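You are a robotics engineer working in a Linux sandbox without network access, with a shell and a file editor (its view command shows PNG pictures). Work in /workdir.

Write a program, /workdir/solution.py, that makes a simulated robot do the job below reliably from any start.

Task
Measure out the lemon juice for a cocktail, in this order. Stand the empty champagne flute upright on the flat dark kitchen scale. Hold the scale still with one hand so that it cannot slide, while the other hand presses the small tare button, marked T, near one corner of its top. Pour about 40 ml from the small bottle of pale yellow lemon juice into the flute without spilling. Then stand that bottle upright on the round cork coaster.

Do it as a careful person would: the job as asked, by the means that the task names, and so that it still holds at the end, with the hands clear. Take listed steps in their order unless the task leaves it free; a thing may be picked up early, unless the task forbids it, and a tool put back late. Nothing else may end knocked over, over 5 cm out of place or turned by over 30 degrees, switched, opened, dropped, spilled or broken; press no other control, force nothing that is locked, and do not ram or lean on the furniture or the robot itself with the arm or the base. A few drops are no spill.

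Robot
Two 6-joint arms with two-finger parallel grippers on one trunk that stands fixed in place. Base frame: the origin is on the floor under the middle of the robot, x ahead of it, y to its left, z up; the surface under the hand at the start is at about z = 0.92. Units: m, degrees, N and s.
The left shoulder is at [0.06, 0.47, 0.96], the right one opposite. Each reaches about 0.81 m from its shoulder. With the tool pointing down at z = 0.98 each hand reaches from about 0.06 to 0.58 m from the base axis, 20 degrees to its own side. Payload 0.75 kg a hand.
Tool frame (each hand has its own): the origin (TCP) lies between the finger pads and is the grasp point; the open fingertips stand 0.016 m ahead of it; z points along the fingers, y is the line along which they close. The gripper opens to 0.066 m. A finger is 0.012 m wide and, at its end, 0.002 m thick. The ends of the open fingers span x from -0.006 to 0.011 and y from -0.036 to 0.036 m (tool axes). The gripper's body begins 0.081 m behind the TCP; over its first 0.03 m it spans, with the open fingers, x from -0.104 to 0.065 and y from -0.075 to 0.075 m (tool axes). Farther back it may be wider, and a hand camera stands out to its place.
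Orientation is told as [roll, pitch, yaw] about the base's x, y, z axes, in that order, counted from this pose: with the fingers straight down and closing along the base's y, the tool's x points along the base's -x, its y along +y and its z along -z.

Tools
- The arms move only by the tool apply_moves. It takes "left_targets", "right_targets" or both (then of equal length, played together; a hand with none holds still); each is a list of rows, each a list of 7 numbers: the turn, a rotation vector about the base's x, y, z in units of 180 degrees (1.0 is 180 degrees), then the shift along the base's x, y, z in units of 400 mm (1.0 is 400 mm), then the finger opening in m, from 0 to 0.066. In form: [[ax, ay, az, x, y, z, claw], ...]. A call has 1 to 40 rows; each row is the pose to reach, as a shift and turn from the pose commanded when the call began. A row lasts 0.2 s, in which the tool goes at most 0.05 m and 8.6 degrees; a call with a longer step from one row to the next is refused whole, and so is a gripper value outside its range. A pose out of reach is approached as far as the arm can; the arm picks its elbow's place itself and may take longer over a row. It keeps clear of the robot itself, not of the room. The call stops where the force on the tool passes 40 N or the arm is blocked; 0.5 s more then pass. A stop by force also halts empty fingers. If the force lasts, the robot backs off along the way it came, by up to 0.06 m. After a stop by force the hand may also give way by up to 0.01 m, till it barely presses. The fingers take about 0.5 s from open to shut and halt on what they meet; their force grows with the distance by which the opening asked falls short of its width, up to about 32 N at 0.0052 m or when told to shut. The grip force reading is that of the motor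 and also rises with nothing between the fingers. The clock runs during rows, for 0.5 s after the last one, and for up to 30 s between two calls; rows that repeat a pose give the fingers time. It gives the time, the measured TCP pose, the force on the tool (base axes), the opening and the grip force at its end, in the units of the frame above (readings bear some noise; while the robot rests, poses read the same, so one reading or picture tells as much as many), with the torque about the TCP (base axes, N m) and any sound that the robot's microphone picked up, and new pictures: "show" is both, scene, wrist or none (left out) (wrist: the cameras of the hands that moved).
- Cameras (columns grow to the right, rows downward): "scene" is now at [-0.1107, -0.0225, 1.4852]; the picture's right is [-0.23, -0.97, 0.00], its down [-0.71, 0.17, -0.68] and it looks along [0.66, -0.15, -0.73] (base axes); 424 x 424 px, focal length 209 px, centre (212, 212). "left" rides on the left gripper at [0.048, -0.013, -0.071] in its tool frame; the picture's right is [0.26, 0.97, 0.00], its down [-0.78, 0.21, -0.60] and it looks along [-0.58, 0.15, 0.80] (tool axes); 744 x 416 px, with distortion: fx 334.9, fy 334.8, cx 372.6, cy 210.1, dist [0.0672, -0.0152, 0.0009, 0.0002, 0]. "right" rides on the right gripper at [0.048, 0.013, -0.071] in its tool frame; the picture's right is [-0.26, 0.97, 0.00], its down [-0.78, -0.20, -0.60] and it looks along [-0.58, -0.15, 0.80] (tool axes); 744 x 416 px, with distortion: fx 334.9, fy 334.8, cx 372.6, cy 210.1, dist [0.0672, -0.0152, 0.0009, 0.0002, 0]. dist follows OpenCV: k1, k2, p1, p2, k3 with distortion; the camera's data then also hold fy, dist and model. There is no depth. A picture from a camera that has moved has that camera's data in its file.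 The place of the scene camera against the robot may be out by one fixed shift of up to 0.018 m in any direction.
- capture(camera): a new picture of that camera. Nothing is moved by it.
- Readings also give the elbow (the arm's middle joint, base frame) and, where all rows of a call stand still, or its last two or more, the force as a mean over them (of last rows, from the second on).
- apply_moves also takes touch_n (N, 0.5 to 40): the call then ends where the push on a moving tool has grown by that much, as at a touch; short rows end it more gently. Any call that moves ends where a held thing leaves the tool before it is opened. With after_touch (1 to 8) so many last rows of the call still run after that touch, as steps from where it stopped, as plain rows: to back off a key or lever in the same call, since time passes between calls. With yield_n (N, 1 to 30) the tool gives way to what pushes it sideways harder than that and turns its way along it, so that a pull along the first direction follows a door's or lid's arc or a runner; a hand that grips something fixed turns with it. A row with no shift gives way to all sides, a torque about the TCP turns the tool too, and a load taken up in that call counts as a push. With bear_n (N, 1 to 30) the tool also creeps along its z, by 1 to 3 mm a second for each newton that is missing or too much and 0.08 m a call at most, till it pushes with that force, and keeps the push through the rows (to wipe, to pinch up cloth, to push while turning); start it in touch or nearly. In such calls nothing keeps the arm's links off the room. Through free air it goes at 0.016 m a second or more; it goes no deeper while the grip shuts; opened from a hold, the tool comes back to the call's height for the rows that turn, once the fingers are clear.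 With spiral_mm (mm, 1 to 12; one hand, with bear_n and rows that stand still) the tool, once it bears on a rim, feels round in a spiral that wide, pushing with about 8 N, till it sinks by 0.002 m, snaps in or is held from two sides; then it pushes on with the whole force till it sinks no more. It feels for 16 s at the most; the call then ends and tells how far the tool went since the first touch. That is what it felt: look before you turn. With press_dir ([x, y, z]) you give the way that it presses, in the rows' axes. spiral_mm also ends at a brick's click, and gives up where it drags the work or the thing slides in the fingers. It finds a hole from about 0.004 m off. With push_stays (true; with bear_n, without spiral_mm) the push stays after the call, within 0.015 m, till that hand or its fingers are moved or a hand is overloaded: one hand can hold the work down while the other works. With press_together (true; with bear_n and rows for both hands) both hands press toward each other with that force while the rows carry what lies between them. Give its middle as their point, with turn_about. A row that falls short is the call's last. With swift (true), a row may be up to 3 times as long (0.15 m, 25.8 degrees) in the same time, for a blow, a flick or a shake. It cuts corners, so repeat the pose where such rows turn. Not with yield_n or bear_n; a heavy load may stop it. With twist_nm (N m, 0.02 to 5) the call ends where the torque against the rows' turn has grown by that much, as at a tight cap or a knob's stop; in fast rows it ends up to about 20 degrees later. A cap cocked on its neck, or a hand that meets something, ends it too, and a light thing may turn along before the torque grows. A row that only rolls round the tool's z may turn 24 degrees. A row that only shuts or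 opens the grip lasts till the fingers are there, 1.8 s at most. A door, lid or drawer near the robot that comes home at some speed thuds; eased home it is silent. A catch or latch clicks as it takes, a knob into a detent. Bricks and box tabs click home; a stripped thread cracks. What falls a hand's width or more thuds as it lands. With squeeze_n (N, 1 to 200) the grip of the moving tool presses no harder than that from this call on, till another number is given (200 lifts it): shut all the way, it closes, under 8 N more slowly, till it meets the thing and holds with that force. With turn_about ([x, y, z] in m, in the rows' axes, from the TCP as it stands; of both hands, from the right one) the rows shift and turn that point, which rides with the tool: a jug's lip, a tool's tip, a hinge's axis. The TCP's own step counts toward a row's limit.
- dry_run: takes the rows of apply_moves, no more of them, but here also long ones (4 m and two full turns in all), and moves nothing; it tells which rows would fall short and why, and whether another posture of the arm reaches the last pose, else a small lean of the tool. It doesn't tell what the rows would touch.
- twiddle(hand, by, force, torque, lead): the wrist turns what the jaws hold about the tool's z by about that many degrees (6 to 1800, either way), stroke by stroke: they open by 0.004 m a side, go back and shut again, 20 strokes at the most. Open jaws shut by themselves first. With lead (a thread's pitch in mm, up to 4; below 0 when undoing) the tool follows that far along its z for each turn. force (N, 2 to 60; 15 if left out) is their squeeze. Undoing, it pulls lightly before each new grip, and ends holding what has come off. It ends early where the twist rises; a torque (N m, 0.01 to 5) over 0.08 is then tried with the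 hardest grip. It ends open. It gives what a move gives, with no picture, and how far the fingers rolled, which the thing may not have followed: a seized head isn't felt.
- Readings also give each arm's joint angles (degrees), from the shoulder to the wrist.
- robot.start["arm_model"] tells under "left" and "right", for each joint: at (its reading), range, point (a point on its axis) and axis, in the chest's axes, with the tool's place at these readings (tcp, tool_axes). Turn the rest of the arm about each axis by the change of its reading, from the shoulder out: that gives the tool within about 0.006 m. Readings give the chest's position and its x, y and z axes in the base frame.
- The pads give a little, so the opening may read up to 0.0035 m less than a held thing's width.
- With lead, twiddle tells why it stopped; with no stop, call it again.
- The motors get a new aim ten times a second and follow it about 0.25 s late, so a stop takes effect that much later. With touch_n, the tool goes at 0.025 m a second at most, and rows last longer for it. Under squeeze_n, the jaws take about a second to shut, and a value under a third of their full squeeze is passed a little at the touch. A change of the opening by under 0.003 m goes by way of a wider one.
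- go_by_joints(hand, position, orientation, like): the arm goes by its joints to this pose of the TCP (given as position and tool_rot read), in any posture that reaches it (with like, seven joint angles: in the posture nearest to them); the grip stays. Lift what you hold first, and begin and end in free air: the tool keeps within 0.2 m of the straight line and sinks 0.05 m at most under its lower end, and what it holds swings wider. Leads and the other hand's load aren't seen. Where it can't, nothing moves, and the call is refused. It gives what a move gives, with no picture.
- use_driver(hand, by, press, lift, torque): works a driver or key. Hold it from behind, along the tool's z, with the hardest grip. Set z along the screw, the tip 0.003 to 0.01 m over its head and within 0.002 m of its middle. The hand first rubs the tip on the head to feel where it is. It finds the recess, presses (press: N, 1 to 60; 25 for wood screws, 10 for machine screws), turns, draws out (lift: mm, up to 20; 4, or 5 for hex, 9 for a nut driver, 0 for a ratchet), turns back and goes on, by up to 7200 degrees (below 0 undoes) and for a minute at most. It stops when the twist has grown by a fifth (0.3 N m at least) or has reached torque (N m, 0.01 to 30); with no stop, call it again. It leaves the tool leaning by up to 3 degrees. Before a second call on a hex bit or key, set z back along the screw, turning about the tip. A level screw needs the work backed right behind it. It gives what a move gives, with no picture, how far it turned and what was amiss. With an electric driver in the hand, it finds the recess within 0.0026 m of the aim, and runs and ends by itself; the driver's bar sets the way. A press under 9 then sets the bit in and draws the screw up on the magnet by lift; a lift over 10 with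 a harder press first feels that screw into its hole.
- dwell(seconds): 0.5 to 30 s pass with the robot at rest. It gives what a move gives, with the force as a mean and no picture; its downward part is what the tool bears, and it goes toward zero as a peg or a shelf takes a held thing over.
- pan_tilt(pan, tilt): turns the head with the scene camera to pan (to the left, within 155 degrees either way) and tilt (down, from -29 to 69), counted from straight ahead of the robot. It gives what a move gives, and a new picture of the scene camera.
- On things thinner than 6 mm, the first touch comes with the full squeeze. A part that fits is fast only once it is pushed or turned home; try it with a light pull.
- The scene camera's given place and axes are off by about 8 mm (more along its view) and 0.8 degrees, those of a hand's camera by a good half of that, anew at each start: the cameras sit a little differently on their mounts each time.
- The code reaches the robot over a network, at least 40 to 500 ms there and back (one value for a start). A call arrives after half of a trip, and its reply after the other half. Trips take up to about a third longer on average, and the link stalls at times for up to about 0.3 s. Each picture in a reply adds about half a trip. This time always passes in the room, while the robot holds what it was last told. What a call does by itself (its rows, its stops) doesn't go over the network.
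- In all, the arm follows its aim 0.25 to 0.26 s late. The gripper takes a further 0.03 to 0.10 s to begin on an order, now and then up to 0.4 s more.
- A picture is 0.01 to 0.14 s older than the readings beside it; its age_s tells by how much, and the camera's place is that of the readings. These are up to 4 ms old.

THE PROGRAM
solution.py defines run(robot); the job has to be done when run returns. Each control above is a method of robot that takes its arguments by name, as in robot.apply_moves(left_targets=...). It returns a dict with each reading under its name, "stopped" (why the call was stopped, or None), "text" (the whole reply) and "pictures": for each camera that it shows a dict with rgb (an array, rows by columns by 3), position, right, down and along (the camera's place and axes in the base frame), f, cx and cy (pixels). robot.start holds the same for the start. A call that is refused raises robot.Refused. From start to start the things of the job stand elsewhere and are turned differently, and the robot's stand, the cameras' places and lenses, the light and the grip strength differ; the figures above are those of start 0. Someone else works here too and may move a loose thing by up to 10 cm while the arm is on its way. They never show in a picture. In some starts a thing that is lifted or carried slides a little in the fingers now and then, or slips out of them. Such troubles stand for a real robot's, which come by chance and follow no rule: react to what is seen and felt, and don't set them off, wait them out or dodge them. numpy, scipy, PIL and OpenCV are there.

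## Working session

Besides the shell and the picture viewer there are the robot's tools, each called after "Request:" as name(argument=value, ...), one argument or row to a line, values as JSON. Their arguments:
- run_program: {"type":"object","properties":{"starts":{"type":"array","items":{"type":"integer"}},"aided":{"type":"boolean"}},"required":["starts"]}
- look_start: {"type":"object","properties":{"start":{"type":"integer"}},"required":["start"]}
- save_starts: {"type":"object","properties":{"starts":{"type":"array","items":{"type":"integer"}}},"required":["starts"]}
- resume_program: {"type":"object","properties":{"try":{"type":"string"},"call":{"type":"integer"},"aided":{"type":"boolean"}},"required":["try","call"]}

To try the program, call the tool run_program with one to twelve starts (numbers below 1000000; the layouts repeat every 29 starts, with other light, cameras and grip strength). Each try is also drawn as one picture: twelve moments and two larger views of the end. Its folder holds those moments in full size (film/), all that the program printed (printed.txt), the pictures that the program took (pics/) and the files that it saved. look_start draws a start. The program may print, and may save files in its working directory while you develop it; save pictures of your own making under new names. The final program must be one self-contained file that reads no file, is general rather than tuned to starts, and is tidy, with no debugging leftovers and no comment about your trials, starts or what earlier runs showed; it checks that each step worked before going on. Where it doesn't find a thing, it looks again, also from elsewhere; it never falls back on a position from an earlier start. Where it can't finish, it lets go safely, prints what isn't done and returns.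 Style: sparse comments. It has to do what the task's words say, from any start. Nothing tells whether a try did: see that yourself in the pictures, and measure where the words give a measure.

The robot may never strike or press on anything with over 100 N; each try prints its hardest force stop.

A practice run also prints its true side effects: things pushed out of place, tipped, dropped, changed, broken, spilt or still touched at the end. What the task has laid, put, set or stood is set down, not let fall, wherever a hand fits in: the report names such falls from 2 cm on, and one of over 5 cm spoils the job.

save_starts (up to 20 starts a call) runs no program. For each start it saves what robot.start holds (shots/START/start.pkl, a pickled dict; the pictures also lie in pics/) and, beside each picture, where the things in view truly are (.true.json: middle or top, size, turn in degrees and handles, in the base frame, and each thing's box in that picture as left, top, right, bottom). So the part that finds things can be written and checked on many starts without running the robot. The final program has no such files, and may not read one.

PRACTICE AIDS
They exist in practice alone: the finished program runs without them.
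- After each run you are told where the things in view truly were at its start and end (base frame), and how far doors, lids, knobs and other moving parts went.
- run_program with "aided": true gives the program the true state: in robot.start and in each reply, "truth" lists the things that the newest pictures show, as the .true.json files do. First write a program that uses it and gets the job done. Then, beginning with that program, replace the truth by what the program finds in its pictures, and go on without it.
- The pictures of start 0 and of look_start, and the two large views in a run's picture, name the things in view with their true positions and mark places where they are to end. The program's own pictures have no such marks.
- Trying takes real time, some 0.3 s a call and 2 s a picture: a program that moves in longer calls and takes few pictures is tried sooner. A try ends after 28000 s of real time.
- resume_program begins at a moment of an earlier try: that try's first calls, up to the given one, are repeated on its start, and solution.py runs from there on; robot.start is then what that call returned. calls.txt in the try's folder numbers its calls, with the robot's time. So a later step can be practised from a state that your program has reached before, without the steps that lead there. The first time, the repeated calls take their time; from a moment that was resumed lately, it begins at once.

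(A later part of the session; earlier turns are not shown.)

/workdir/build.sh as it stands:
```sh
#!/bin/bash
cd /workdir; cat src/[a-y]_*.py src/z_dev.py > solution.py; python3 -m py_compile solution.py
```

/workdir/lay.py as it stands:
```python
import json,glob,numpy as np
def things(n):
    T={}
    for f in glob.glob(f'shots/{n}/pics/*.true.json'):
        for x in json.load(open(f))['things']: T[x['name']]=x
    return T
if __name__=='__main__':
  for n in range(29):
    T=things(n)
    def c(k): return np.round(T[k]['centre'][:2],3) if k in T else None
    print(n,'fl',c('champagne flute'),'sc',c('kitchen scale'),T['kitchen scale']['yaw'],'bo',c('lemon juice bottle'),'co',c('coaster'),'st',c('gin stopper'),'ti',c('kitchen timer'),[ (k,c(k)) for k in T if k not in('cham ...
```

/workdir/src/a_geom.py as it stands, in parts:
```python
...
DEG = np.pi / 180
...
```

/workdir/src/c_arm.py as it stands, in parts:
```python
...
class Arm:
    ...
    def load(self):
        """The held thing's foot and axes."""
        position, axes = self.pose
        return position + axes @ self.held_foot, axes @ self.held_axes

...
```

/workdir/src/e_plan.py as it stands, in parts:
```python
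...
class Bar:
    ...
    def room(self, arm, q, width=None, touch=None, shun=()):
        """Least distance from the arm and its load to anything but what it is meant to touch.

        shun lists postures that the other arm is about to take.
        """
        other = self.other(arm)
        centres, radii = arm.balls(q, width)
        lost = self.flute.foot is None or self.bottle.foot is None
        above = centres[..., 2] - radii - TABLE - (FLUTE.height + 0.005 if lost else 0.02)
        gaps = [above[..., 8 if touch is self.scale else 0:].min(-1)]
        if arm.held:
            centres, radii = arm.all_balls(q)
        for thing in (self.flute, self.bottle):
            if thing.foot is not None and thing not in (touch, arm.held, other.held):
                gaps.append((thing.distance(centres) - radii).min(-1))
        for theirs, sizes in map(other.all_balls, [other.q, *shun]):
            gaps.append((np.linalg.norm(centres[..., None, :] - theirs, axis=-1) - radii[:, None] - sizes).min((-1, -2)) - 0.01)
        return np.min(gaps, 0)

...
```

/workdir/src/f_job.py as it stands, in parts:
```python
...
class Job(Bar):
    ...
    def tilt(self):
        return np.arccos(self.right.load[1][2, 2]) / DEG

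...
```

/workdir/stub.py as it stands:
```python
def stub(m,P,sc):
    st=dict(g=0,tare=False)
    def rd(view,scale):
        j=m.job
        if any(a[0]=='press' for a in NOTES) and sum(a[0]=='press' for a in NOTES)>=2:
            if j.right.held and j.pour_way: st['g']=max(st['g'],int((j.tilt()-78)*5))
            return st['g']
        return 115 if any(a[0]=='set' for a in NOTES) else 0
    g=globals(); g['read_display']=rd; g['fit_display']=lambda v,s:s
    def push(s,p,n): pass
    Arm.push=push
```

```bash
cd /workdir && python3 - <<'E'
s=open('src/f_job.py').read()
s=s.replace("return np.arccos(self.right.load[1][2, 2]) / DEG","return np.arccos(min(self.right.load[1][2, 2], 1)) / DEG")
open('src/f_job.py','w').write(s)
s=open('src/e_plan.py').read()
s=s.replace("gaps = [above[..., 8 if touch is self.scale else 0:].min(-1)]","gaps = [(1 if lost else 2) * above[..., 8 if isinstance(touch, Scale) else 0:].min(-1)]")
open('src/e_plan.py','w').write(s)
E
(timeout 550 python3 mock2.py 0 2 5 10 11 12 17 19 20 > m1.txt 2>&1 &  timeout 550 python3 mock2.py 0 13 14 22 24 25 26 27 28 > m2.txt 2>&1; wait); sleep 5; cat m1.txt m2.txt | grep -v shows; ./build.sh
```

```text
2 t 304 calls 209 pics 75 cpu 16 jump 11 [('grasp', 0.0, 45.0), ('carry', 0.0, 0.02, 0.0), ('carry', -10.0, 0.02, 0.0), ('hover', -15.0, 55.0), ('hover', -22.5, 45.0), ('grasp', -24.0, 6.0), ('pour', -20.0, 1.0), ('carry', -20.0, 0.02, 0.0)]
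5 t 309 calls 219 pics 80 cpu 18 jump 11 [('grasp', 0.0, 45.0), ('carry', 0.0, 0.02, 0.0), ('carry', 0.0, 0.02, 0.0), ('hover', 7.5, 60.0), ('hover', 45.0, 65.0), ('grasp', 24.0, 6.0), ('pour', 30.0, -1.0), ('carry', 10.0, 0.02, 0.05)]
10 t 312 calls 209 pics 75 cpu 17 jump 11 [('grasp', 0.0, 45.0), ('carry', 0.0, 0.02, 0.0), ('carry', 0.0, 0.02, 0.0), ('hover', -22.5, 60.0), ('hover', 15.0, 45.0), ('grasp', 24.0, 6.0), ('pour', 20.0, -1.0), ('carry', 20.0, 0.02, 0.1)]
11 t 308 calls 204 pics 72 cpu 17 jump 11 [('grasp', 0.0, 38.0), ('carry', 0.0, 0.02, 0.0), ('carry', -10.0, 0.02, 0.0), ('hover', -15.0, 60.0), ('hover', 15.0, 45.0), ('grasp', 24.0, 6.0), ('pour', 25.0, -1.0), ('carry', 20.0, 0.02, 0.15)]
12 t 315 calls 215 pics 78 cpu 17 jump 11 [('grasp', 0.0, 45.0), ('carry', 0.0, 0.02, 0.0), ('carry', -20.0, 0.02, 0.0), ('hover', -15.0, 60.0), ('hover', -45.0, 45.0), ('grasp', 24.0, 6.0), ('pour', 20.0, -1.0), ('carry', 10.0, 0.02, 0.05)]
17 t 302 calls 209 pics 75 cpu 16 jump 11 [('grasp', 0.0, 45.0), ('carry', 0.0, 0.02, 0.0), ('carry', -10.0, 0.02, 0.0), ('hover', -15.0, 55.0), ('hover', 7.5, 50.0), ('grasp', -24.0, 6.0), ('pour', -20.0, 1.0), ('carry', -20.0, 0.02, 0.0)]
19 t 300 calls 211 pics 76 cpu 17 jump 11 [('grasp', 0.0, 45.0), ('carry', 0.0, 0.02, 0.0), ('carry', 0.0, 0.02, 0.0), ('hover', 7.5, 55.0), ('hover', 37.5, 50.0), ('grasp', -24.0, 6.0), ('pour', -20.0, 1.0), ('carry', -10.0, 0.02, 0.0)]
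20 t 305 calls 204 pics 72 cpu 18 jump 11 [('grasp', 0.0, 45.0), ('carry', 0.0, 0.02, 0.0), ('carry', -10.0, 0.02, 0.0), ('hover', -15.0, 60.0), ('hover', 15.0, 55.0), ('grasp', -24.0, 6.0), ('pour', -20.0, 1.0), ('carry', -10.0, 0.02, 0.0)]
13 t 311 calls 219 pics 80 cpu 19 jump 11 [('grasp', -16.0, 38.0), ('carry', 0.0, 0.02, 0.0), ('carry', 0.0, 0.02, 0.0), ('hover', -15.0, 60.0), ('hover', 22.5, 45.0), ('grasp', 32.0, 6.0), ('pour', 30.0, -1.0), ('carry', 10.0, 0.02, 0.1)]
14 t 298 calls 204 pics 72 cpu 18 jump 11 [('grasp', 0.0, 45.0), ('carry', 0.0, 0.02, 0.0), ('carry', 0.0, 0.02, 0.0), ('hover', -15.0, 60.0), ('hover', 15.0, 45.0), ('grasp', -24.0, 6.0), ('pour', -20.0, 1.0), ('carry', -10.0, 0.02, 0.0)]
22 t 299 calls 203 pics 72 cpu 17 jump 11 [('grasp', 0.0, 45.0), ('carry', 0.0, 0.02, 0.0), ('carry', -10.0, 0.02, 0.0), ('hover', -15.0, 60.0), ('hover', -30.0, 50.0), ('grasp', 24.0, 6.0), ('pour', 20.0, -1.0), ('carry', 10.0, 0.02, 0.05)]
24 t 301 calls 200 pics 72 cpu 18 jump 11 [('grasp', 0.0, 45.0), ('carry', 0.0, 0.02, 0.0), ('carry', 0.0, 0.02, 0.0), ('hover', -15.0, 60.0), ('hover', 22.5, 45.0), ('grasp', 48.0, 6.0), ('pour', 30.0, -1.0), ('carry', 10.0, 0.02, 0.1)]
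25 t 307 calls 204 pics 72 cpu 17 jump 11 [('grasp', 0.0, 45.0), ('carry', 0.0, 0.02, 0.0), ('carry', -10.0, 0.02, 0.0), ('hover', -15.0, 60.0), ('hover', 15.0, 50.0), ('grasp', -24.0, 6.0), ('pour', -20.0, 1.0), ('carry', -20.0, 0.02, 0.0)]
26 t 307 calls 211 pics 76 cpu 18 jump 11 [('grasp', 0.0, 45.0), ('carry', 0.0, 0.02, 0.0), ('carry', -10.0, 0.02, 0.0), ('hover', 0.0, 60.0), ('hover', 30.0, 50.0), ('grasp', 40.0, 6.0), ('pour', 20.0, -1.0), ('carry', 10.0, 0.02, 0.1)]
27 t 299 calls 211 pics 76 cpu 19 jump 11 [('grasp', 0.0, 45.0), ('carry', 0.0, 0.02, 0.0), ('carry', 0.0, 0.02, 0.0), ('hover', -15.0, 60.0), ('hover', 15.0, 45.0), ('grasp', -24.0, 6.0), ('pour', -20.0, 1.0), ('carry', -20.0, 0.02, 0.0)]
28 t 304 calls 201 pics 72 cpu 18 jump 11 [('grasp', 0.0, 45.0), ('carry', 0.0, 0.02, 0.0), ('carry', -10.0, 0.02, 0.0), ('hover', -15.0, 60.0), ('hover', 15.0, 45.0), ('grasp', 40.0, 6.0), ('pour', 20.0, -1.0), ('carry', 10.0, 0.02, 0.1)]
```

```bash
cd /workdir && ls && wc -l src/*.py && cat src/f_job.py
```

```text
__pycache__
base.py
build.sh
cal.pkl
dog.py
dv.py
err0.py
ex1.py
ex2.py
ex3.py
glyph.pkl
lay.py
log.pkl
m1.txt
m2.txt
mm.py
mock.py
mock2.py
mont.py
pics
runs
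shots
solution.py
src
start0
stub.py
t1.py
t10.py
t11.py
t12.py
t13.py
t14.py
t15.py
t16.py
t17.py
t18.py
t2.py
t3.py
t4.py
t5.py
t6.py
t7.py
t8.py
t9.py
tab.py
util.py
v
vis0.py
vis1.py
w5.pkl
  161 src/a_geom.py
  317 src/b_vision.py
  204 src/c_arm.py
   63 src/d_read.py
  228 src/e_plan.py
  293 src/f_job.py
   59 src/z_dev.py
 1325 total


# ---------------------------------------------------------------- the job

FINGER_TIP = np.array([0.007, 0, 0.017])
DOSE = 41  # grams in 40 ml of lemon juice
HOVER = 0.015


class Job(Bar):
    def __init__(self, robot):
        super().__init__(robot)
        self.origins = {}
        self.pour_way = None

    # ------------------------------------------------------------ handling

    def grasp(self, arm, thing, height, depth, dips, squeeze, then):
        """Closes in on a thing under the camera's watch and grips it, so that it can also be brought to the place then."""
        def stages(heading, dip):
            spot, ahead = thing.foot + height * UP, level(heading)
            return [(spot - 0.1 * ahead + 0.015 * UP, attitude(heading, 52 * DEG)),
                    (spot - 0.06 * ahead, attitude(heading, np.maximum(dip, 38 * DEG))),
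                    (spot - 0.04 * ahead, attitude(heading, dip)), (spot - depth * ahead, attitude(heading, dip))]

        self.relocate(arm, thing)
        for _ in range(4):
            swing, dip = lattice(span(80 * DEG, 8 * DEG), np.array(dips) * DEG).T
            heading = azimuth(thing.foot - arm.kin.shoulder) + swing
            spare = arm.kin.inverse(then + height * UP, attitude(azimuth(then - arm.kin.shoulder), dip))[1]
            best = cheapest(arm, (swing / (30 * DEG)) ** 2 + ((dip - dip[0]) / (8 * DEG)) ** 2 + 30 * short_of(spare, 0.5)
                            + self.strain(arm, stages(heading, dip), touch=thing))
            way = heading[best], dip[best]
            note('grasp', thing.name, swing[best] / DEG, dip[best] / DEG)
            self.reach(arm, *stages(*way)[0])
            if self.track(thing, arm.view()):
                arm.move(*stages(*way)[1])
                if self.track(thing, arm.view()):
                    arm.move(*stages(*way)[2], within=0.003)
                    arm.move(*stages(*way)[3], speed=0.01, within=0.0015)
                    arm.fingers(0, rows=8, squeeze_n=squeeze)
                    note('grip', arm.width, arm.pose[0] - thing.foot)
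                    arm.view()
                    if abs(arm.width - 2 * thing.body.radius_at(height)) < 0.005:
                        position, axes = arm.pose
                        arm.held, arm.held_axes, arm.held_foot = thing, axes.T, axes.T @ (thing.foot - position) * [1, 0, 1]
                        self.origins[thing] = thing.foot
                        return
                    thing.forget()
                    arm.fingers(OPEN)
                self.back_off(arm)
            self.seek(arm, thing)
        raise Trouble(f'the {thing.name} could not be gripped')

    @staticmethod
    def holding(arm, foot, heading):
        """The tool's pose that has the load upright with its foot here."""
        upright = arm.held_axes.T
        axes = about(2, heading - azimuth(upright[:, 2])) @ upright
        return foot - apply(axes, arm.held_foot), axes

    def way_to(self, arm, spot):
        """Key poses that bring the load upright to just over a spot, no higher than need be."""
        foot, before = arm.load[0], azimuth(arm.pose[1][:, 2])
        swing, lift, aside = lattice(span(70 * DEG, 10 * DEG), [0.02, 0.07, 0.19], span(0.15, 0.05)).T
        heading, height = azimuth(spot - arm.kin.shoulder) + swing, (SCALE_TOP + lift)[:, None] * UP
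        middle = (foot + spot) / 2 * [1, 1, 0]
        keys = [self.holding(arm, foot * [1, 1, 0] + height, before + 0 * swing),
                self.holding(arm, middle + aside[:, None] * level(azimuth(arm.kin.shoulder - middle)) + height, (before + heading) / 2),
                self.holding(arm, spot * [1, 1, 0] + height, heading), self.holding(arm, spot + HOVER * UP + 0 * height, heading)]
        best = cheapest(arm, (swing / (30 * DEG)) ** 2 + 40 * lift + (aside / 0.07) ** 2 + self.strain(arm, keys, here=True))
        note('carry', swing[best] / DEG, lift[best], aside[best])
        return [(position[best], axes[best]) for position, axes in keys]

    def carry(self, arm, keys):
        arm.move(*keys[0], speed=0.01)
        arm.follow(arm.straight(*keys[1:]), 0.02)
        arm.move(*keys[-1], within=0.003)

    def set_down(self, arm, floor):
        """Lowers the load till it stands, opens the fingers and draws back."""
        thing = arm.held
        for depth in (0.006, 0.014, 0.024):
            position, axes = arm.pose
            arm.move(position + (floor - depth - arm.load[0][2]) * UP, axes, speed=0.005, hold=2, free=False)
            if arm.load[0][2] > floor - depth + 0.003:
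                break
        note('set', arm.load[0], floor, arm.width)
        arm.view()
        thing.forget()
        thing.foot, arm.held = np.r_[arm.load[0][:2], floor], None
        arm.fingers(arm.width + 0.004, rows=2)
        arm.fingers(OPEN)
        self.back_off(arm)

    @staticmethod
    def back_off(arm):
        position, axes = arm.pose
        arm.move(position - 0.07 * level(azimuth(axes[:, 2])) + 0.015 * UP, axes, speed=0.012)

    # ------------------------------------------------------------ the flute

    def flute_spot(self):
        """The middle of the pan, or a little nearer to the pouring arm where that is at full stretch."""
        centre, shoulder = self.scale.at(PAN), self.right.kin.shoulder
        return centre + np.clip(gap(centre, shoulder) - 0.75, 0, 0.025) * level(azimuth(shoulder - centre))

    def stand_flute(self):
        arm = self.left
        if not arm.held:
            self.grasp(arm, self.flute, 0.1, 0, (45, 38, 30, 22), 20, self.flute_spot())
        for _ in range(3):
            self.park(self.right) if _ else None
            self.read_scale(self.right, shun=arm.straight(*self.way_to(arm, self.flute_spot()))[::-8][::-1])
            self.carry(arm, self.way_to(arm, self.flute_spot()))
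            arm.view()
            if self.scale_stayed(self.right.view()):
                break
        else:
            raise Trouble('the scale does not stay in place')
        self.set_down(arm, SCALE_TOP)
        self.park(self.right)
        view, grams = self.read_scale(arm)
        if not self.track(self.flute, view):
            self.relocate(arm, self.flute)
        if grams < 30 or gap(self.flute.foot, self.scale.at(PAN)) > 0.045:
            raise Trouble('the flute is not on the pan')

    # ------------------------------------------------------------ the tare

    def press(self, arm, local, newtons):
        """Leans the shut finger tips on a spot of the scale."""
        spot = self.scale.at(local)
        swing, dip = lattice(span(60 * DEG, 7.5 * DEG), np.arange(45, 76, 5) * DEG).T
        axes = attitude(azimuth(spot - arm.kin.shoulder) + swing, dip)
        tips = apply(axes, FINGER_TIP)
        best = cheapest(arm, ((swing + arm.side * 15 * DEG) / (25 * DEG)) ** 2 + ((dip - 60 * DEG) / (10 * DEG)) ** 2
                        + self.strain(arm, [(spot - tips + 0.07 * UP, axes)], touch=self.scale)
                        + self.strain(arm, [(spot - tips + 0.07 * UP, axes), (spot - tips, axes)], width=0, touch=self.scale))
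        axes, tip = axes[best], tips[best]
        note('hover', arm.name, swing[best] / DEG, dip[best] / DEG)
        self.reach(arm, spot - tip + 0.07 * UP, axes)
        view = arm.view()
        note('near', fit_scale(view, self.scale).quality, fit_display(view, self.scale).at(local) - spot, read_display(view, self.scale))
        arm.fingers(0, squeeze_n=10)
        arm.move(spot - tip + 0.008 * UP, axes, speed=0.012, within=0.0015)
        arm.move(spot - tip - 0.004 * UP, axes, speed=0.006, free=False)
        arm.push(FINGER_TIP, newtons)
        miss = arm.pose[0] + arm.pose[1] @ FINGER_TIP - spot
        note('press', miss)
        arm.view()
        if abs(miss[2]) > 0.008:
            raise Trouble(f'the {arm.name} hand does not bear on the scale')

    def tare(self):
        self.press(self.left, HOLD_SPOT, 10)
        held_at = self.scale.at(HOLD_SPOT)
        self.read_scale(self.right)
        if gap(held_at, self.scale.at(HOLD_SPOT)) > 0.012:
            raise Trouble('the scale has moved')
        self.press(self.right, BUTTON, 5)
        for arm in (self.right, self.left):
            self.lift_off(arm)
        self.park(self.left)
        view, grams = self.read_scale(self.right)
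        if grams:
            raise Trouble(f'the scale shows {grams} g after the tare')
        if not self.track(self.flute, view):
            self.relocate(self.right, self.flute)

    @staticmethod
    def lift_off(arm):
        arm.move(arm.pose[0] + 0.07 * UP, speed=0.02)
        arm.fingers(OPEN, rows=1)

    # ------------------------------------------------------------ the juice

    def grasp_bottle(self, then):
        self.grasp(self.right, self.bottle, 0.103, 0.004, (6, 12, 18), 200, then)

    def pouring(self, tilt, way=None):
        """The tool's pose with the bottle tilted to one side (degrees): its lip over the flute, or on the way there."""
        arm, (heading, side) = self.right, way or self.pour_way
        upright = self.holding(arm, np.zeros(3), heading)[1]
        toward = level(heading + side * np.pi / 2)
        tipped = turn(np.cross(UP, toward) * tilt * DEG)
        lip = apply(tipped, apply(upright, arm.held_foot) + BOTTLE.height * UP + BOTTLE.radii[-1] * toward)
        early = max(1 - tilt / 62, 0)
        target = (self.flute.foot + (FLUTE.height + 0.022 - 0.027 * early ** 2) * UP - 0.007 * toward
                  - early * (0.08 * toward + 0.03 * level(heading)))
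        return target - lip, tipped @ upright

    def tilt(self):
        return np.arccos(min(self.right.load[1][2, 2], 1)) / DEG

    def tip_to(self, tilt, speed):
        steps = np.linspace(self.tilt(), tilt, int(abs(tilt - self.tilt()) / 5) + 2)[1:]
        self.right.follow(self.right.straight(*map(self.pouring, steps)), speed, hold=0)

    def weigh(self):
        """The time and the display's grams, as the left camera sees them."""
        for _ in range(3):
            grams = read_display(self.left.view(), self.scale)
            note('weigh', grams, self.tilt(), self.right.pose[0] - self.pouring(self.tilt())[0], self.right.width)
            if grams is not None:
                return self.right.time, grams
            self.right.wait(0.5)
        raise Trouble('the display could not be read')

    def trickle(self, tilt):
        """Tips the bottle on by small steps, for a flow that dwindles toward the dose; returns the last tilt."""
        self.tip_to(tilt, 0.012)
        then, before = self.weigh()
        first, flow = before, 0.0
        for step in range(80):
            wanted = np.clip((DOSE - before) / 7, 0.6, 2.5)
            if flow < 0.8 * wanted:
                tilt += np.clip(0.8 * (wanted - flow), 0.5, 1.5) if before > first else 1.5 if before < 2 else 0.8
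                self.tip_to(tilt, 0.012)
            else:
                self.right.wait(0.5)
            now, grams = self.weigh()
            if step % 5 == 4: self.right.view()
            flow, then, before = (grams - before) / (now - then), now, grams
            if grams + 1.0 * flow >= DOSE - 0.5 or tilt > 105:
                break
        return tilt

    def pour(self):
        arm = self.right
        if not arm.held:
            self.relocate(arm, self.coaster)
            self.grasp_bottle(max(self.coaster.foot, self.flute.foot + 0.06 * UP, key=lambda spot: np.linalg.norm(spot - arm.kin.shoulder)))
        raised = self.holding(arm, np.r_[arm.load[0][:2], SCALE_TOP + 0.02], azimuth(arm.pose[1][:, 2]))
        swing, side = lattice(span(60 * DEG, 5 * DEG), [1, -1]).T
        heading = azimuth(self.flute.foot - arm.kin.shoulder) + swing
        tilts = 0, 31, 62, 78, 96
        best = cheapest(arm, (swing / (30 * DEG)) ** 2 + 3 * (side < 0)
                        + self.strain(arm, [raised, self.pouring(0, (heading, side))], here=True)
                        + self.strain(arm, [raised] + [self.pouring(tilt, (heading, side)) for tilt in tilts], here=True, touch=self.flute))
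        self.pour_way = heading[best], side[best]
        note('pour', swing[best] / DEG, side[best])
        view, grams = self.read_scale(self.left, shun=arm.straight(raised, *map(self.pouring, (0, 31, 62, 84)))[::-7][::-1])
        self.track(self.flute, view)
        arm.move(*raised, speed=0.01)
        arm.move(*self.pouring(0), speed=0.02, within=0.004)
        arm.view()
        self.tip_to(62, 0.02)
        arm.move(*self.pouring(64), within=0.002)
        arm.view()
        tilt = 70
        for _ in range(3):
            tilt = self.trickle(tilt) - 2
            self.tip_to(tilt - 12, 0.03)
            self.weigh()
            arm.wait(1.5)
            grams = self.weigh()[1]
            if grams >= DOSE - 3:
                break
        self.tip_to(0, 0.02)
        self.bottle.score = JUICE_LEFT.pale_score
        print(f'The scale shows {grams} g of juice.')

    def stand_bottle(self):
        arm = self.right
        if arm.held:
            self.relocate(self.left, self.coaster)
            self.park(self.left)
        else:
            self.relocate(arm, self.coaster)
            self.grasp_bottle(self.coaster.foot)
        spot = self.coaster.foot + COASTER.height * UP
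        self.carry(arm, self.way_to(arm, spot))
        self.set_down(arm, spot[2])
        view = self.look_at(arm, self.coaster, self.coaster.foot)
        self.track(self.bottle, view)
        self.track(self.coaster, view)
        self.read_scale(arm)
        self.park(arm)


def run(robot):
    job = Job(robot)
    try:
        job.survey()
        job.stand_flute()
        job.tare()
        job.pour()
        job.stand_bottle()
    except Trouble as trouble:
        print('not done:', trouble)
        note('TROUBLE', str(trouble))
        job.left.view(); job.right.view(); job.overview(0, 45)
```

```bash
cd /workdir && cat src/e_plan.py src/c_arm.py
```

```text
# ---------------------------------------------------------------- finding the way

def cheapest(arm, cost):
    if not np.isfinite(cost).any():
        raise Trouble(f'the {arm.name} arm finds no free way')
    return cost.argmin()


class Bar:
    """Both arms and what is known of the counter."""

    def __init__(self, robot):
        self.robot = robot
        self.left, self.right = self.arms = Arm(robot, 'left'), Arm(robot, 'right')
        self.flute = Thing('flute', FLUTE, FLUTE.line_score, 0.28)
        self.bottle = Thing('bottle', BOTTLE, JUICE.pale_score, 0.35)
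        self.coaster = Thing('coaster', COASTER, COASTER.pale_score, 0.35)
        self.scale = None

    def other(self, arm):
        return self.left if arm is self.right else self.right

    def room(self, arm, q, width=None, touch=None, shun=()):
        """Least distance from the arm and its load to anything but what it is meant to touch.

        shun lists postures that the other arm is about to take.
        """
        other = self.other(arm)
        centres, radii = arm.balls(q, width)
        lost = self.flute.foot is None or self.bottle.foot is None
        above = centres[..., 2] - radii - TABLE - (FLUTE.height + 0.005 if lost else 0.02)
        gaps = [(1 if lost else 2) * above[..., 8 if isinstance(touch, Scale) else 0:].min(-1)]
        if arm.held:
            centres, radii = arm.all_balls(q)
        for thing in (self.flute, self.bottle):
            if thing.foot is not None and thing not in (touch, arm.held, other.held):
                gaps.append((thing.distance(centres) - radii).min(-1))
        for theirs, sizes in map(other.all_balls, [other.q, *shun]):
            gaps.append((np.linalg.norm(centres[..., None, :] - theirs, axis=-1) - radii[:, None] - sizes).min((-1, -2)) - 0.01)
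        return np.min(gaps, 0)

    def strain(self, arm, keys, here=False, **options):
        """The cost of each of many ways through key poses; least if well within reach, clear of things and with the wrist bent."""
        count = len(keys[-1][0])
        keys = [(np.broadcast_to(position, (count, 3)), np.broadcast_to(axes, (count, 3, 3)))
                for position, axes in [arm.pose] * here + keys]
        q, costs = arm.q if here else None, []
        for step, (position, axes) in enumerate(blend(keys, 6)):
            before, (q, margin) = q, arm.kin.inverse(position, axes, q)
            if step or not here:
                room, folded = self.room(arm, q, **options), gap(arm.kin.wrist(position, axes), [0, 0])
                cost = (6 * short_of(margin, 0.35) + 12 * short_of(room, 0.05) + 25 * short_of(folded, 0.25)
                        + 8 * short_of(abs(q[:, 4]), 25 * DEG) + (8 * (q - before)[:, 3] ** 2 if step else 0))
                costs.append(np.where((margin > 0.04) & (room > 0.002) & (folded > 0.08), cost, np.inf))
        return np.max(costs, 0)

    def travel(self, arm, goal):
        """Takes an empty hand to these joint angles, by a way that keeps well off everything."""
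        def stops(q):
            position, axes = arm.kin.forward(q)
            back = -level(azimuth(axes[:, 2] - 0.01 * axes[:, 0]))
            shifts = [lift * UP + away * back for lift, away in ((0, 0.07), (0.06, 0.03), (0.12, 0.05), (0.18, 0.1))]
            raised, margin = arm.kin.inverse(position + shifts, np.array([axes] * 4), q)
            return [q, *raised[margin > 0.1]]

        shares = np.linspace(0, 1, 14)[:, None]
        routes = [[arm.q, a, middle, b, goal] for a, b in product(stops(arm.q), stops(goal)) for middle in ((a + b) / 2, arm.kin.home)]
        paths = np.array([np.vstack([a + shares * (b - a) for a, b in zip(route, route[1:])]) for route in routes])
        room = np.array([self.room(arm, path) for path in paths])
        steps = np.linalg.norm(np.diff(arm.kin.forward(paths)[0], axis=1), axis=2)
        clear = room.min(1) > min(0.01, room[0, 0] - 0.003, room[0, -1] - 0.003)
        cost = (steps * (1 + 25 * short_of(room[:, 1:], 0.06))).sum(1)
        arm.follow(routes[cheapest(arm, np.where(clear, cost, np.inf))][1:], 0.04, hold=2)

    def reach(self, arm, position, axes):
        self.travel(arm, arm.kin.inverse(position, axes)[0])

    def park(self, arm):
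        if abs(arm.q - arm.kin.home).max() > 10 * DEG:
            self.travel(arm, arm.kin.home)

    def hidden(self, arm, positions, axes, points, blocker):
        """The share of the points that the camera would miss from each pose, with the other arm in the posture blocker."""
        camera_axes, camera_place = arm.camera()
        window = cv2.erode(finger_mask(arm.first_view, camera_axes, camera_place, OPEN), np.ones((25, 25)), borderValue=0)
        eyes = positions + apply(axes, camera_place)
        rays = points - eyes[:, None]
        centres, radii = self.other(arm).all_balls(blocker)
        offsets = (centres - eyes[:, None])[:, :, None]
        along = np.clip((offsets * rays[:, None]).sum(-1) / (rays ** 2).sum(-1)[:, None], 0, 1)
        free = (np.linalg.norm(offsets - along[..., None] * rays[:, None], axis=-1) > radii[:, None]).all(1)
        return 1 - (sample(window, arm.first_view.pixels(rays @ axes @ camera_axes)) * free).mean(1)

    def look(self, arm, target, distance, dip, swing=0, roll=0, sight=26, show=(), shun=()):
        """A picture of the target from about this distance, dip and swing off the line from the shoulder (degrees).

        sight is the angle from the fingers at which the target is to appear; show lists (points, weight) to keep in view.
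        """
        change = lattice(span(60, 10), span(32, 8), np.arange(0, 0.9, 0.12), span(6, 6) if show else [0])
        axes = attitude(azimuth(target - arm.kin.shoulder) + (swing + change[:, 0]) * DEG, (dip + change[:, 1]) * DEG, roll * DEG)
        sight = (sight + change[:, 3]) * DEG
        line = unit(np.c_[-np.sin(sight), 0.12 * arm.side + 0 * sight, np.cos(sight)])
        positions = target - apply(axes, arm.camera()[1] + distance * np.exp(change[:, 2:3]) * line)
        cost = ((change / [18, 12, 0.2, 8]) ** 2).sum(1) + self.strain(arm, [(positions, axes)], shun=shun)
        for points, weight in show:
            cost += weight * self.hidden(arm, positions, axes, points, shun[-1] if len(shun) else self.other(arm).q)
        best = cheapest(arm, cost)
        self.reach(arm, positions[best], axes[best])
        return arm.view()

    def look_at(self, arm, thing, foot, swing=0, **options):
        body = thing.body
        edge = foot + np.array([h * UP + body.radius_at(h) * level(a) for h in (0, body.height / 2) for a in np.arange(6) * np.pi / 3])
        return self.look(arm, foot + body.height / 2 * UP, 0.25, 70, swing, show=[(edge, 12)], **options)

    def overview(self, pan, tilt):
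        return View(self.robot.pan_tilt(pan=pan, tilt=tilt)['pictures']['scene'])

    # ------------------------------------------------------------ finding things

    def survey(self):
        """Finds the scale and calibrates both arms on it, then finds the other things."""
        stances = [(0.3, 72, 0, 0), (0.34, 56, -25, -20), (0.28, 88, -22, 20), (0.38, 46, 0, 0),
                   (0.33, 60, 25, 20), (0.27, 88, 22, -20), (0.3, 70, 0, 0)]
        for pan, tilt in ((0, 45), (-15, 40), (15, 50)):
            guess = search_scale(self.overview(pan, tilt), (0.48, 0), (0.25, 0.4), np.arange(0, 360, 4) * DEG)[0]
            note('guess', guess.origin, guess.yaw / DEG, guess.quality)
            if guess.quality < 0.3:
                continue
            sightings, mounts = [], {}
            for arm in self.arms:
                show = [(guess.corners(DISPLAY, DISPLAY_SIZE), 8), (guess.corners(0, SCALE_SIZE), 4)]
                views = [self.look(arm, guess.origin, *stance, sight=21, show=show) for stance in stances]
                self.park(arm)
                mounts[arm] = fit_mount(views, *arm.given_camera)
                arm.mount = mounts[arm][0]
                sightings += [(arm, view, find_scale(arm.locate(view), guess, 0.06, 9 * DEG, loose=True)) for view in views]
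            scale, misfit = calibrate(sightings, mounts, guess)
            sightings = [(arm, view, fit_scale(arm.locate(view), scale, loose=True)) for arm, view, _ in sightings]
            self.scale, misfit = calibrate(sightings, mounts, scale)
            good = (misfit < 8) & (np.array([seen.quality for *_, seen in sightings]) > 0.4)
            note('survey', self.scale.origin, self.scale.yaw / DEG, misfit, [seen.quality for *_, seen in sightings], [(a.offset / DEG, a.mount * 1000) for a in self.arms])
            if good.reshape(2, -1).sum(1).min() >= 5:
                for arm, thing in ((self.right, self.bottle), (self.right, self.coaster), (self.left, self.flute)):
                    self.park(self.other(arm))
                    thing.forget()
                    for taker, view, _ in sightings[::2]:
                        thing.vote(taker.locate(view), self.places())
                    self.seek(arm, thing)
                return
        raise Trouble('the scale was not found')

    def places(self):
        return COUNTER + (SCALE_TOP - TABLE) * self.scale.covers(COUNTER)[:, None] * UP

    def seek(self, arm, thing):
        """Looks for a thing till two pictures from different sides agree on it."""
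        places = self.places()
        allowed = np.min([gap(places, each.kin.shoulder) for each in self.arms], 0) < 0.8
        if thing is not self.bottle and self.bottle.foot is not None and not self.right.held:
            allowed &= gap(places, self.bottle.foot) > 0.05
        sweep = [np.array([0.56, y * arm.side, TABLE]) for y in (0.3, 0.1, 0.45, -0.1)]
        if thing.foot is not None:
            sweep.insert(0, thing.foot)
        thing.foot = None
        for attempt, spot in enumerate(sweep):
            if attempt or thing is self.flute or not thing.votes.any():
                for swing in (-20, 20):
                    thing.vote(self.look(arm, spot + 0.04 * UP, 0.36, 72, swing, sight=22), places)
            for _ in range(2):
                views, foot = [], thing.likeliest(places, allowed)
                for swing in (20, -15):
                    views.append(self.look_at(arm, thing, foot, swing))
                    thing.vote(views[-1], places)
                    foot, scores = thing.match(views, foot, 0.02)
                    note('seek', thing.name, foot, scores)
                    if scores.max() < 0.6 * thing.enough:
                        break
                if len(views) == 2 and scores.mean() > thing.enough and scores.min() > 0.6 * thing.enough:
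                    thing.foot, thing.views = foot, views
                    return
                allowed &= gap(places, foot) > 0.02
        raise Trouble(f'the {thing.name} was not found')

    def track(self, thing, view):
        """Refines a thing's place from a new picture, and tells whether it is still there."""
        foot, (score,) = thing.match([view], thing.foot, 0.01)
        elsewhere, (rival,) = thing.match([view], thing.foot, 0.11)
        note('track', thing.name, foot, foot - thing.foot, score, 'rival', rival, gap(foot, elsewhere))
        if score < max(0.8 * thing.enough, rival - 0.12):
            thing.forget()
            return False
        views = thing.views[-2:] + [view]
        shared, scores = thing.match(views, foot, 0.008)
        thing.foot, thing.views = (shared, views) if scores[-1] > 0.7 * score else (foot, [view])
        return True

    def relocate(self, arm, thing):
        if thing.foot is None or not self.track(thing, self.look_at(arm, thing, thing.foot)):
            self.seek(arm, thing)

    def scale_stayed(self, view):
        """Refines the scale's pose from a new picture, and tells whether it is still there."""
        scale = fit_scale(view, self.scale)
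        note('scale', scale.origin, scale.origin - self.scale.origin, scale.yaw / DEG, scale.quality)
        if scale.quality > 0.5:
            self.scale = scale.flat()
        return scale.quality > 0.5

    def read_scale(self, arm, shun=()):
        """Finds a stance from which the display can be read; returns the picture and the grams."""
        for distance, dip, swing in ((0.22, 64, 0), (0.25, 56, 25), (0.3, 72, -25), (0.36, 52, 0)):
            show = [(self.scale.corners(DISPLAY, DISPLAY_SIZE), 60), (self.scale.corners(0, SCALE_SIZE), 4),
                    (self.scale.corners(PAN + 0.02 * UP, (0.04, 0.04)), 6), (self.scale.corners(PAN + 0.07 * UP, (0.04, 0.04)), 3)]
            view = self.look(arm, self.scale.at(DISPLAY / 3), distance, dip, swing, sight=21, show=show, shun=shun)
            if not self.scale_stayed(view):
                scale = find_scale(view, self.scale, 0.13, 45 * DEG)
                note('scale moved', scale.origin, scale.yaw / DEG, scale.quality)
                if scale.quality < 0.5:
                    continue
                self.scale = scale.flat()
            grams = read_display(view, self.scale)
            note('grams', grams)
            if grams is not None:
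                return view, grams
        raise Trouble('the scale could not be read')


# ---------------------------------------------------------------- an arm

def hand_balls(width, side):
    """Balls (x, y, z, radius) in the tool frame that cover the hand; the first four are the finger ends."""
    finger = [(0.003, 0.002, 0.009, 0.008), (0.001, 0.007, -0.012, 0.012), (0, 0.015, -0.035, 0.02), (0, 0.018, -0.062, 0.025)]
    fingers = [(x, sign * (y + width / 2), z, r) for x, y, z, r in finger for sign in (-1, 1)]
    body = [(0, -0.052, -0.095, 0.03), (0, 0, -0.1, 0.035), (0, 0.052, -0.095, 0.03), (-0.05, 0, -0.11, 0.027),
            (-0.083, 0, -0.1, 0.031), (0.048, -0.013 * side, -0.088, 0.021), (0, 0, -0.15, 0.038), (0, 0, -0.2, 0.04)]
    return np.array(fingers + body)


class Arm:
    """One arm. Angles and poses are true ones: the readings corrected by the calibration."""
    PLAY = np.array([0.15, 0.8, 0.38, 0.12, 0.22, 0.12]) * DEG
    MOST_SAG = np.array([0.6, 2.0, 2.0, 0.8, 1.5, 0.8]) * DEG
    STIFFNESS = np.array([200, 200, 200, 60, 60, 60])

    def __init__(self, robot, name):
        self.robot, self.name, self.side = robot, name, 1 if name == 'left' else -1
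        self.kin = Kinematics(robot.start, name)
        self.offset, self.mount = np.zeros(6), np.zeros(6)
        self.grip = OPEN
        self.held = self.held_foot = self.held_axes = None
        self.note(robot.start)
        position, axes = self.read_pose
        self.first_view = View(robot.start['pictures'][name])
        self.given_camera = axes.T @ self.first_view.axes, axes.T @ (self.first_view.place - position)
        self.aim = self.read.copy()
        self.sag = np.array([0, -0.4, -0.5, 0, 0.2, 0]) * DEG

    def note(self, reply):
        self.read = self.kin.angles(reply[self.name + '_joint angles'])
        self.read_pose = (np.array(reply[self.name + '_position']),
                          Rotation.from_euler('xyz', reply[self.name + '_tool_rot'], degrees=True).as_matrix() @ TOOL_DOWN)
        self.width, self.time = reply[self.name + '_width'], reply['t']

    @property
    def q(self):
        return self.read + self.offset

    @property
    def pose(self):
        return self.corrected(self.read, self.read_pose, self.offset)

    @property
    def load(self):
        """The held thing's foot and axes."""
        position, axes = self.pose
        return position + axes @ self.held_foot, axes @ self.held_axes

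    def corrected(self, read, read_pose, offset):
        positions, axes = self.kin.forward(np.array([read, read + offset]))
        return read_pose[0] + positions[1] - positions[0], axes[1] @ axes[0].T @ read_pose[1]

    def camera(self, mount=None):
        """The camera's axes and place in the tool frame."""
        mount = self.mount if mount is None else mount
        return turn(mount[:3]) @ self.given_camera[0], self.given_camera[1] + mount[3:]

    def view(self):
        view = View(self.robot.capture(camera=self.name)['pictures'][self.name])
        view.taken = self.read, self.read_pose, self.width
        return self.locate(view)

    def locate(self, view):
        view.tool = position, axes = self.corrected(*view.taken[:2], self.offset)
        camera_axes, camera_place = self.camera()
        view.axes, view.place = axes @ camera_axes, position + axes @ camera_place
        view.clear = finger_mask(view, camera_axes, camera_place, view.taken[2])
        return view

    def balls(self, q, width=None):
        """Centres (..., n, 3) and radii of balls that cover the hand and the forearm."""
        hand = hand_balls(self.width if width is None else width, self.side)
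        position, axes = self.kin.forward(q)
        centres = position[..., None, :] + hand[:, :3] @ np.swapaxes(axes, -1, -2)
        wrist, elbow = centres[..., -1:, :], self.kin.elbow(q)[..., None, :]
        forearm = wrist + np.linspace(0.17, 1, 6)[:, None] * (elbow - wrist)
        return np.concatenate([centres, forearm], -2), np.r_[hand[:, 3], [0.037] * 6]

    def all_balls(self, q):
        """The same with the load."""
        centres, radii = self.balls(q)
        if not self.held:
            return centres, radii
        heights = np.linspace(0.02, self.held.body.height - 0.01, 6)
        position, axes = self.kin.forward(q)
        load = position[..., None, :] + (self.held_foot + heights[:, None] * self.held_axes[:, 2]) @ np.swapaxes(axes, -1, -2)
        return np.concatenate([centres, load], -2), np.r_[radii, self.held.body.radius_at(heights)]

    def straight(self, *keys):
        """The joint path that takes the tool straight from pose to pose."""
        path, keys = [self.q], [self.pose, *keys]
        for a, b in zip(keys, keys[1:]):
            count = int(max(np.linalg.norm(b[0] - a[0]) / 0.01, np.linalg.norm(turn_of(b[1] @ a[1].T)) / (3 * DEG))) + 1
            for position, axes in list(blend([a, b], count))[1:]:
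                q, margin = self.kin.inverse(position, axes, path[-1])
                if margin < 0:
                    raise Trouble(f'the {self.name} arm cannot reach far enough')
                path.append(q)
        return np.array(path[1:])

    def follow(self, path, speed=0.03, hold=1, free=True):
        """Runs through a joint path at so many metres a row, leading each joint by its friction."""
        path = np.vstack([self.q, np.reshape(path, (-1, 6))])
        count = int(np.linalg.norm(np.diff(path, axis=0), axis=1).max() / (0.5 * DEG)) + 4
        knots = np.arange(len(path))
        path = np.stack([np.interp(np.linspace(0, knots[-1], knots[-1] * count + 1), knots, joint) for joint in path.T], 1)
        lead = np.clip((self.aim - self.read - self.sag) / self.PLAY, -1, 1)
        aims = [self.aim]
        for before, q in zip(path, path[1:]):
            lead = np.clip(lead + (q - before) / (0.05 * DEG), -1, 1)
            aims.append(q - self.offset + self.sag + self.PLAY * lead)
        self.send(np.array(aims), speed, hold)
        if free:
            lag = self.aim - self.read - self.PLAY * lead
            self.sag += 0.75 * (abs(lead) > 0.99) * (np.clip(lag, -self.MOST_SAG, self.MOST_SAG) - self.sag)

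    def send(self, aims, speed, hold, **options):
        positions, axes = self.kin.forward(aims)
        shift = np.linalg.norm(np.diff(positions, axis=0), axis=1)
        twist = np.linalg.norm(turn_of(axes[1:] @ np.swapaxes(axes[:-1], 1, 2)), axis=1)
        effort = np.maximum.reduce([shift, 0.3 * twist, 0.2 * abs(np.diff(aims, axis=0)).max(1)])
        length = np.r_[0, np.cumsum(effort + 1e-9)]
        count = int(1.2 * length[-1] / speed) + 1
        time = np.arange(count + 1) / count
        marks = length[-1] * (time - 0.2 * np.sin(2 * np.pi * time) / (2 * np.pi))
        stops = np.stack([np.interp(marks, length, joint) for joint in aims.T], 1)
        stops = np.vstack([stops, np.repeat(aims[-1:], hold, 0)])
        for first in range(0, len(stops) - 1, 40):
            positions, axes = self.kin.forward(stops[first:first + 41])
            rows = np.c_[turn_of(axes[1:] @ axes[0].T) / np.pi, (positions[1:] - positions[0]) / 0.4]
            reply = self.robot.apply_moves(**{self.name + '_targets': [[*row, self.grip] for row in rows.tolist()]}, **options)
            self.note(reply)
            if reply['stopped']:
                self.aim = self.read + self.sag
                raise Trouble(f"the {self.name} arm was stopped: {reply['stopped']}")
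        self.aim = aims[-1].copy()

    def move(self, position, axes=None, speed=0.015, within=None, **options):
        """Goes straight to a pose and, if asked, corrects what friction left."""
        axes = self.pose[1] if axes is None else axes
        self.follow(self.straight((position, axes)), speed, **options)
        for _ in range(3 if within else 0):
            if np.linalg.norm(self.pose[0] - position) < within:
                break
            self.follow(self.straight((position, axes)), 0.02, hold=2)

    def push(self, point, newtons):
        """Leans on a point of the tool, straight down, by setting each joint's aim ahead as far as its torque asks."""
        positions, axes = self.kin.forward(self.q + 1e-4 * np.vstack([np.zeros(6), np.eye(6)]))
        heights = (positions + axes @ point)[:, 2]
        self.send(np.array([self.aim, self.aim - newtons * (heights[1:] - heights[0]) / 1e-4 / self.STIFFNESS]), 0.008, 2)

    def wait(self, seconds):
        self.note(self.robot.dwell(seconds=seconds))

    def fingers(self, width, rows=3, **options):
        self.grip = width
        self.send(np.array([self.aim, self.aim]), 1.0, rows, **options)


def calibrate(sightings, mounts, guess):
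    """Joint offsets and camera mounts of the arms, from views of the scale; returns its pose and the views' misfits."""
    arms = list(mounts)
    spread = np.r_[np.tile([0.015, 0.015, 0.015, 0.03, 0.04, 0.07] + [0.007] * 3 + [0.006] * 3, len(arms)), 0.03, 0.03, 0.1]
    noise = np.diag(np.array([0.003] * 3 + [0.0008] * 3) ** 2)
    terms = []
    for arm, view, seen in sightings:
        covariance = np.linalg.inv(seen.information + np.eye(6)) + noise
        terms.append((arm, view, view.axes.T @ seen.axes, view.axes.T @ (seen.origin - view.place),
                      np.linalg.cholesky(np.linalg.inv(covariance)).T))
    roots = {arm: np.linalg.cholesky(information + 1e-6 * np.eye(6)).T / 2 for arm, (_, information) in mounts.items()}

    def unpack(x):
        own = {arm: np.split(x[12 * i:12 * i + 12], 2) for i, arm in enumerate(arms)}
        return own, Scale(guess.origin + [x[-3], x[-2], 0], about(2, guess.yaw + x[-1]))

    def misfits(x):
        own, scale = unpack(x)
        out = []
        for arm, view, axes_seen, origin_seen, weight in terms:
            position, axes = arm.corrected(*view.taken[:2], own[arm][0])
            camera_axes, camera_place = arm.camera(own[arm][1])
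            origin = position + axes @ (camera_place + camera_axes @ origin_seen)
            out.append(weight @ np.r_[turn_of(scale.axes.T @ axes @ camera_axes @ axes_seen), (origin - scale.origin) @ scale.axes])
        return np.array(out)

    def residuals(x, trust):
        own = unpack(x)[0]
        return np.concatenate([(misfits(x) * trust[:, None]).ravel(), x / spread]
                              + [roots[arm] @ (own[arm][1] - mounts[arm][0]) for arm in arms])

    x, trust = np.zeros(len(spread)), np.ones(len(terms))
    for _ in range(5):
        x = least_squares(residuals, x, x_scale=spread, args=(trust,), max_nfev=3).x
        misfit = np.linalg.norm(misfits(x), axis=1)
        trust = 1 / np.sqrt(1 + (misfit / 4) ** 2)
    own, scale = unpack(x)
    for arm in arms:
        arm.offset, arm.mount = own[arm]
    return scale, misfit
```

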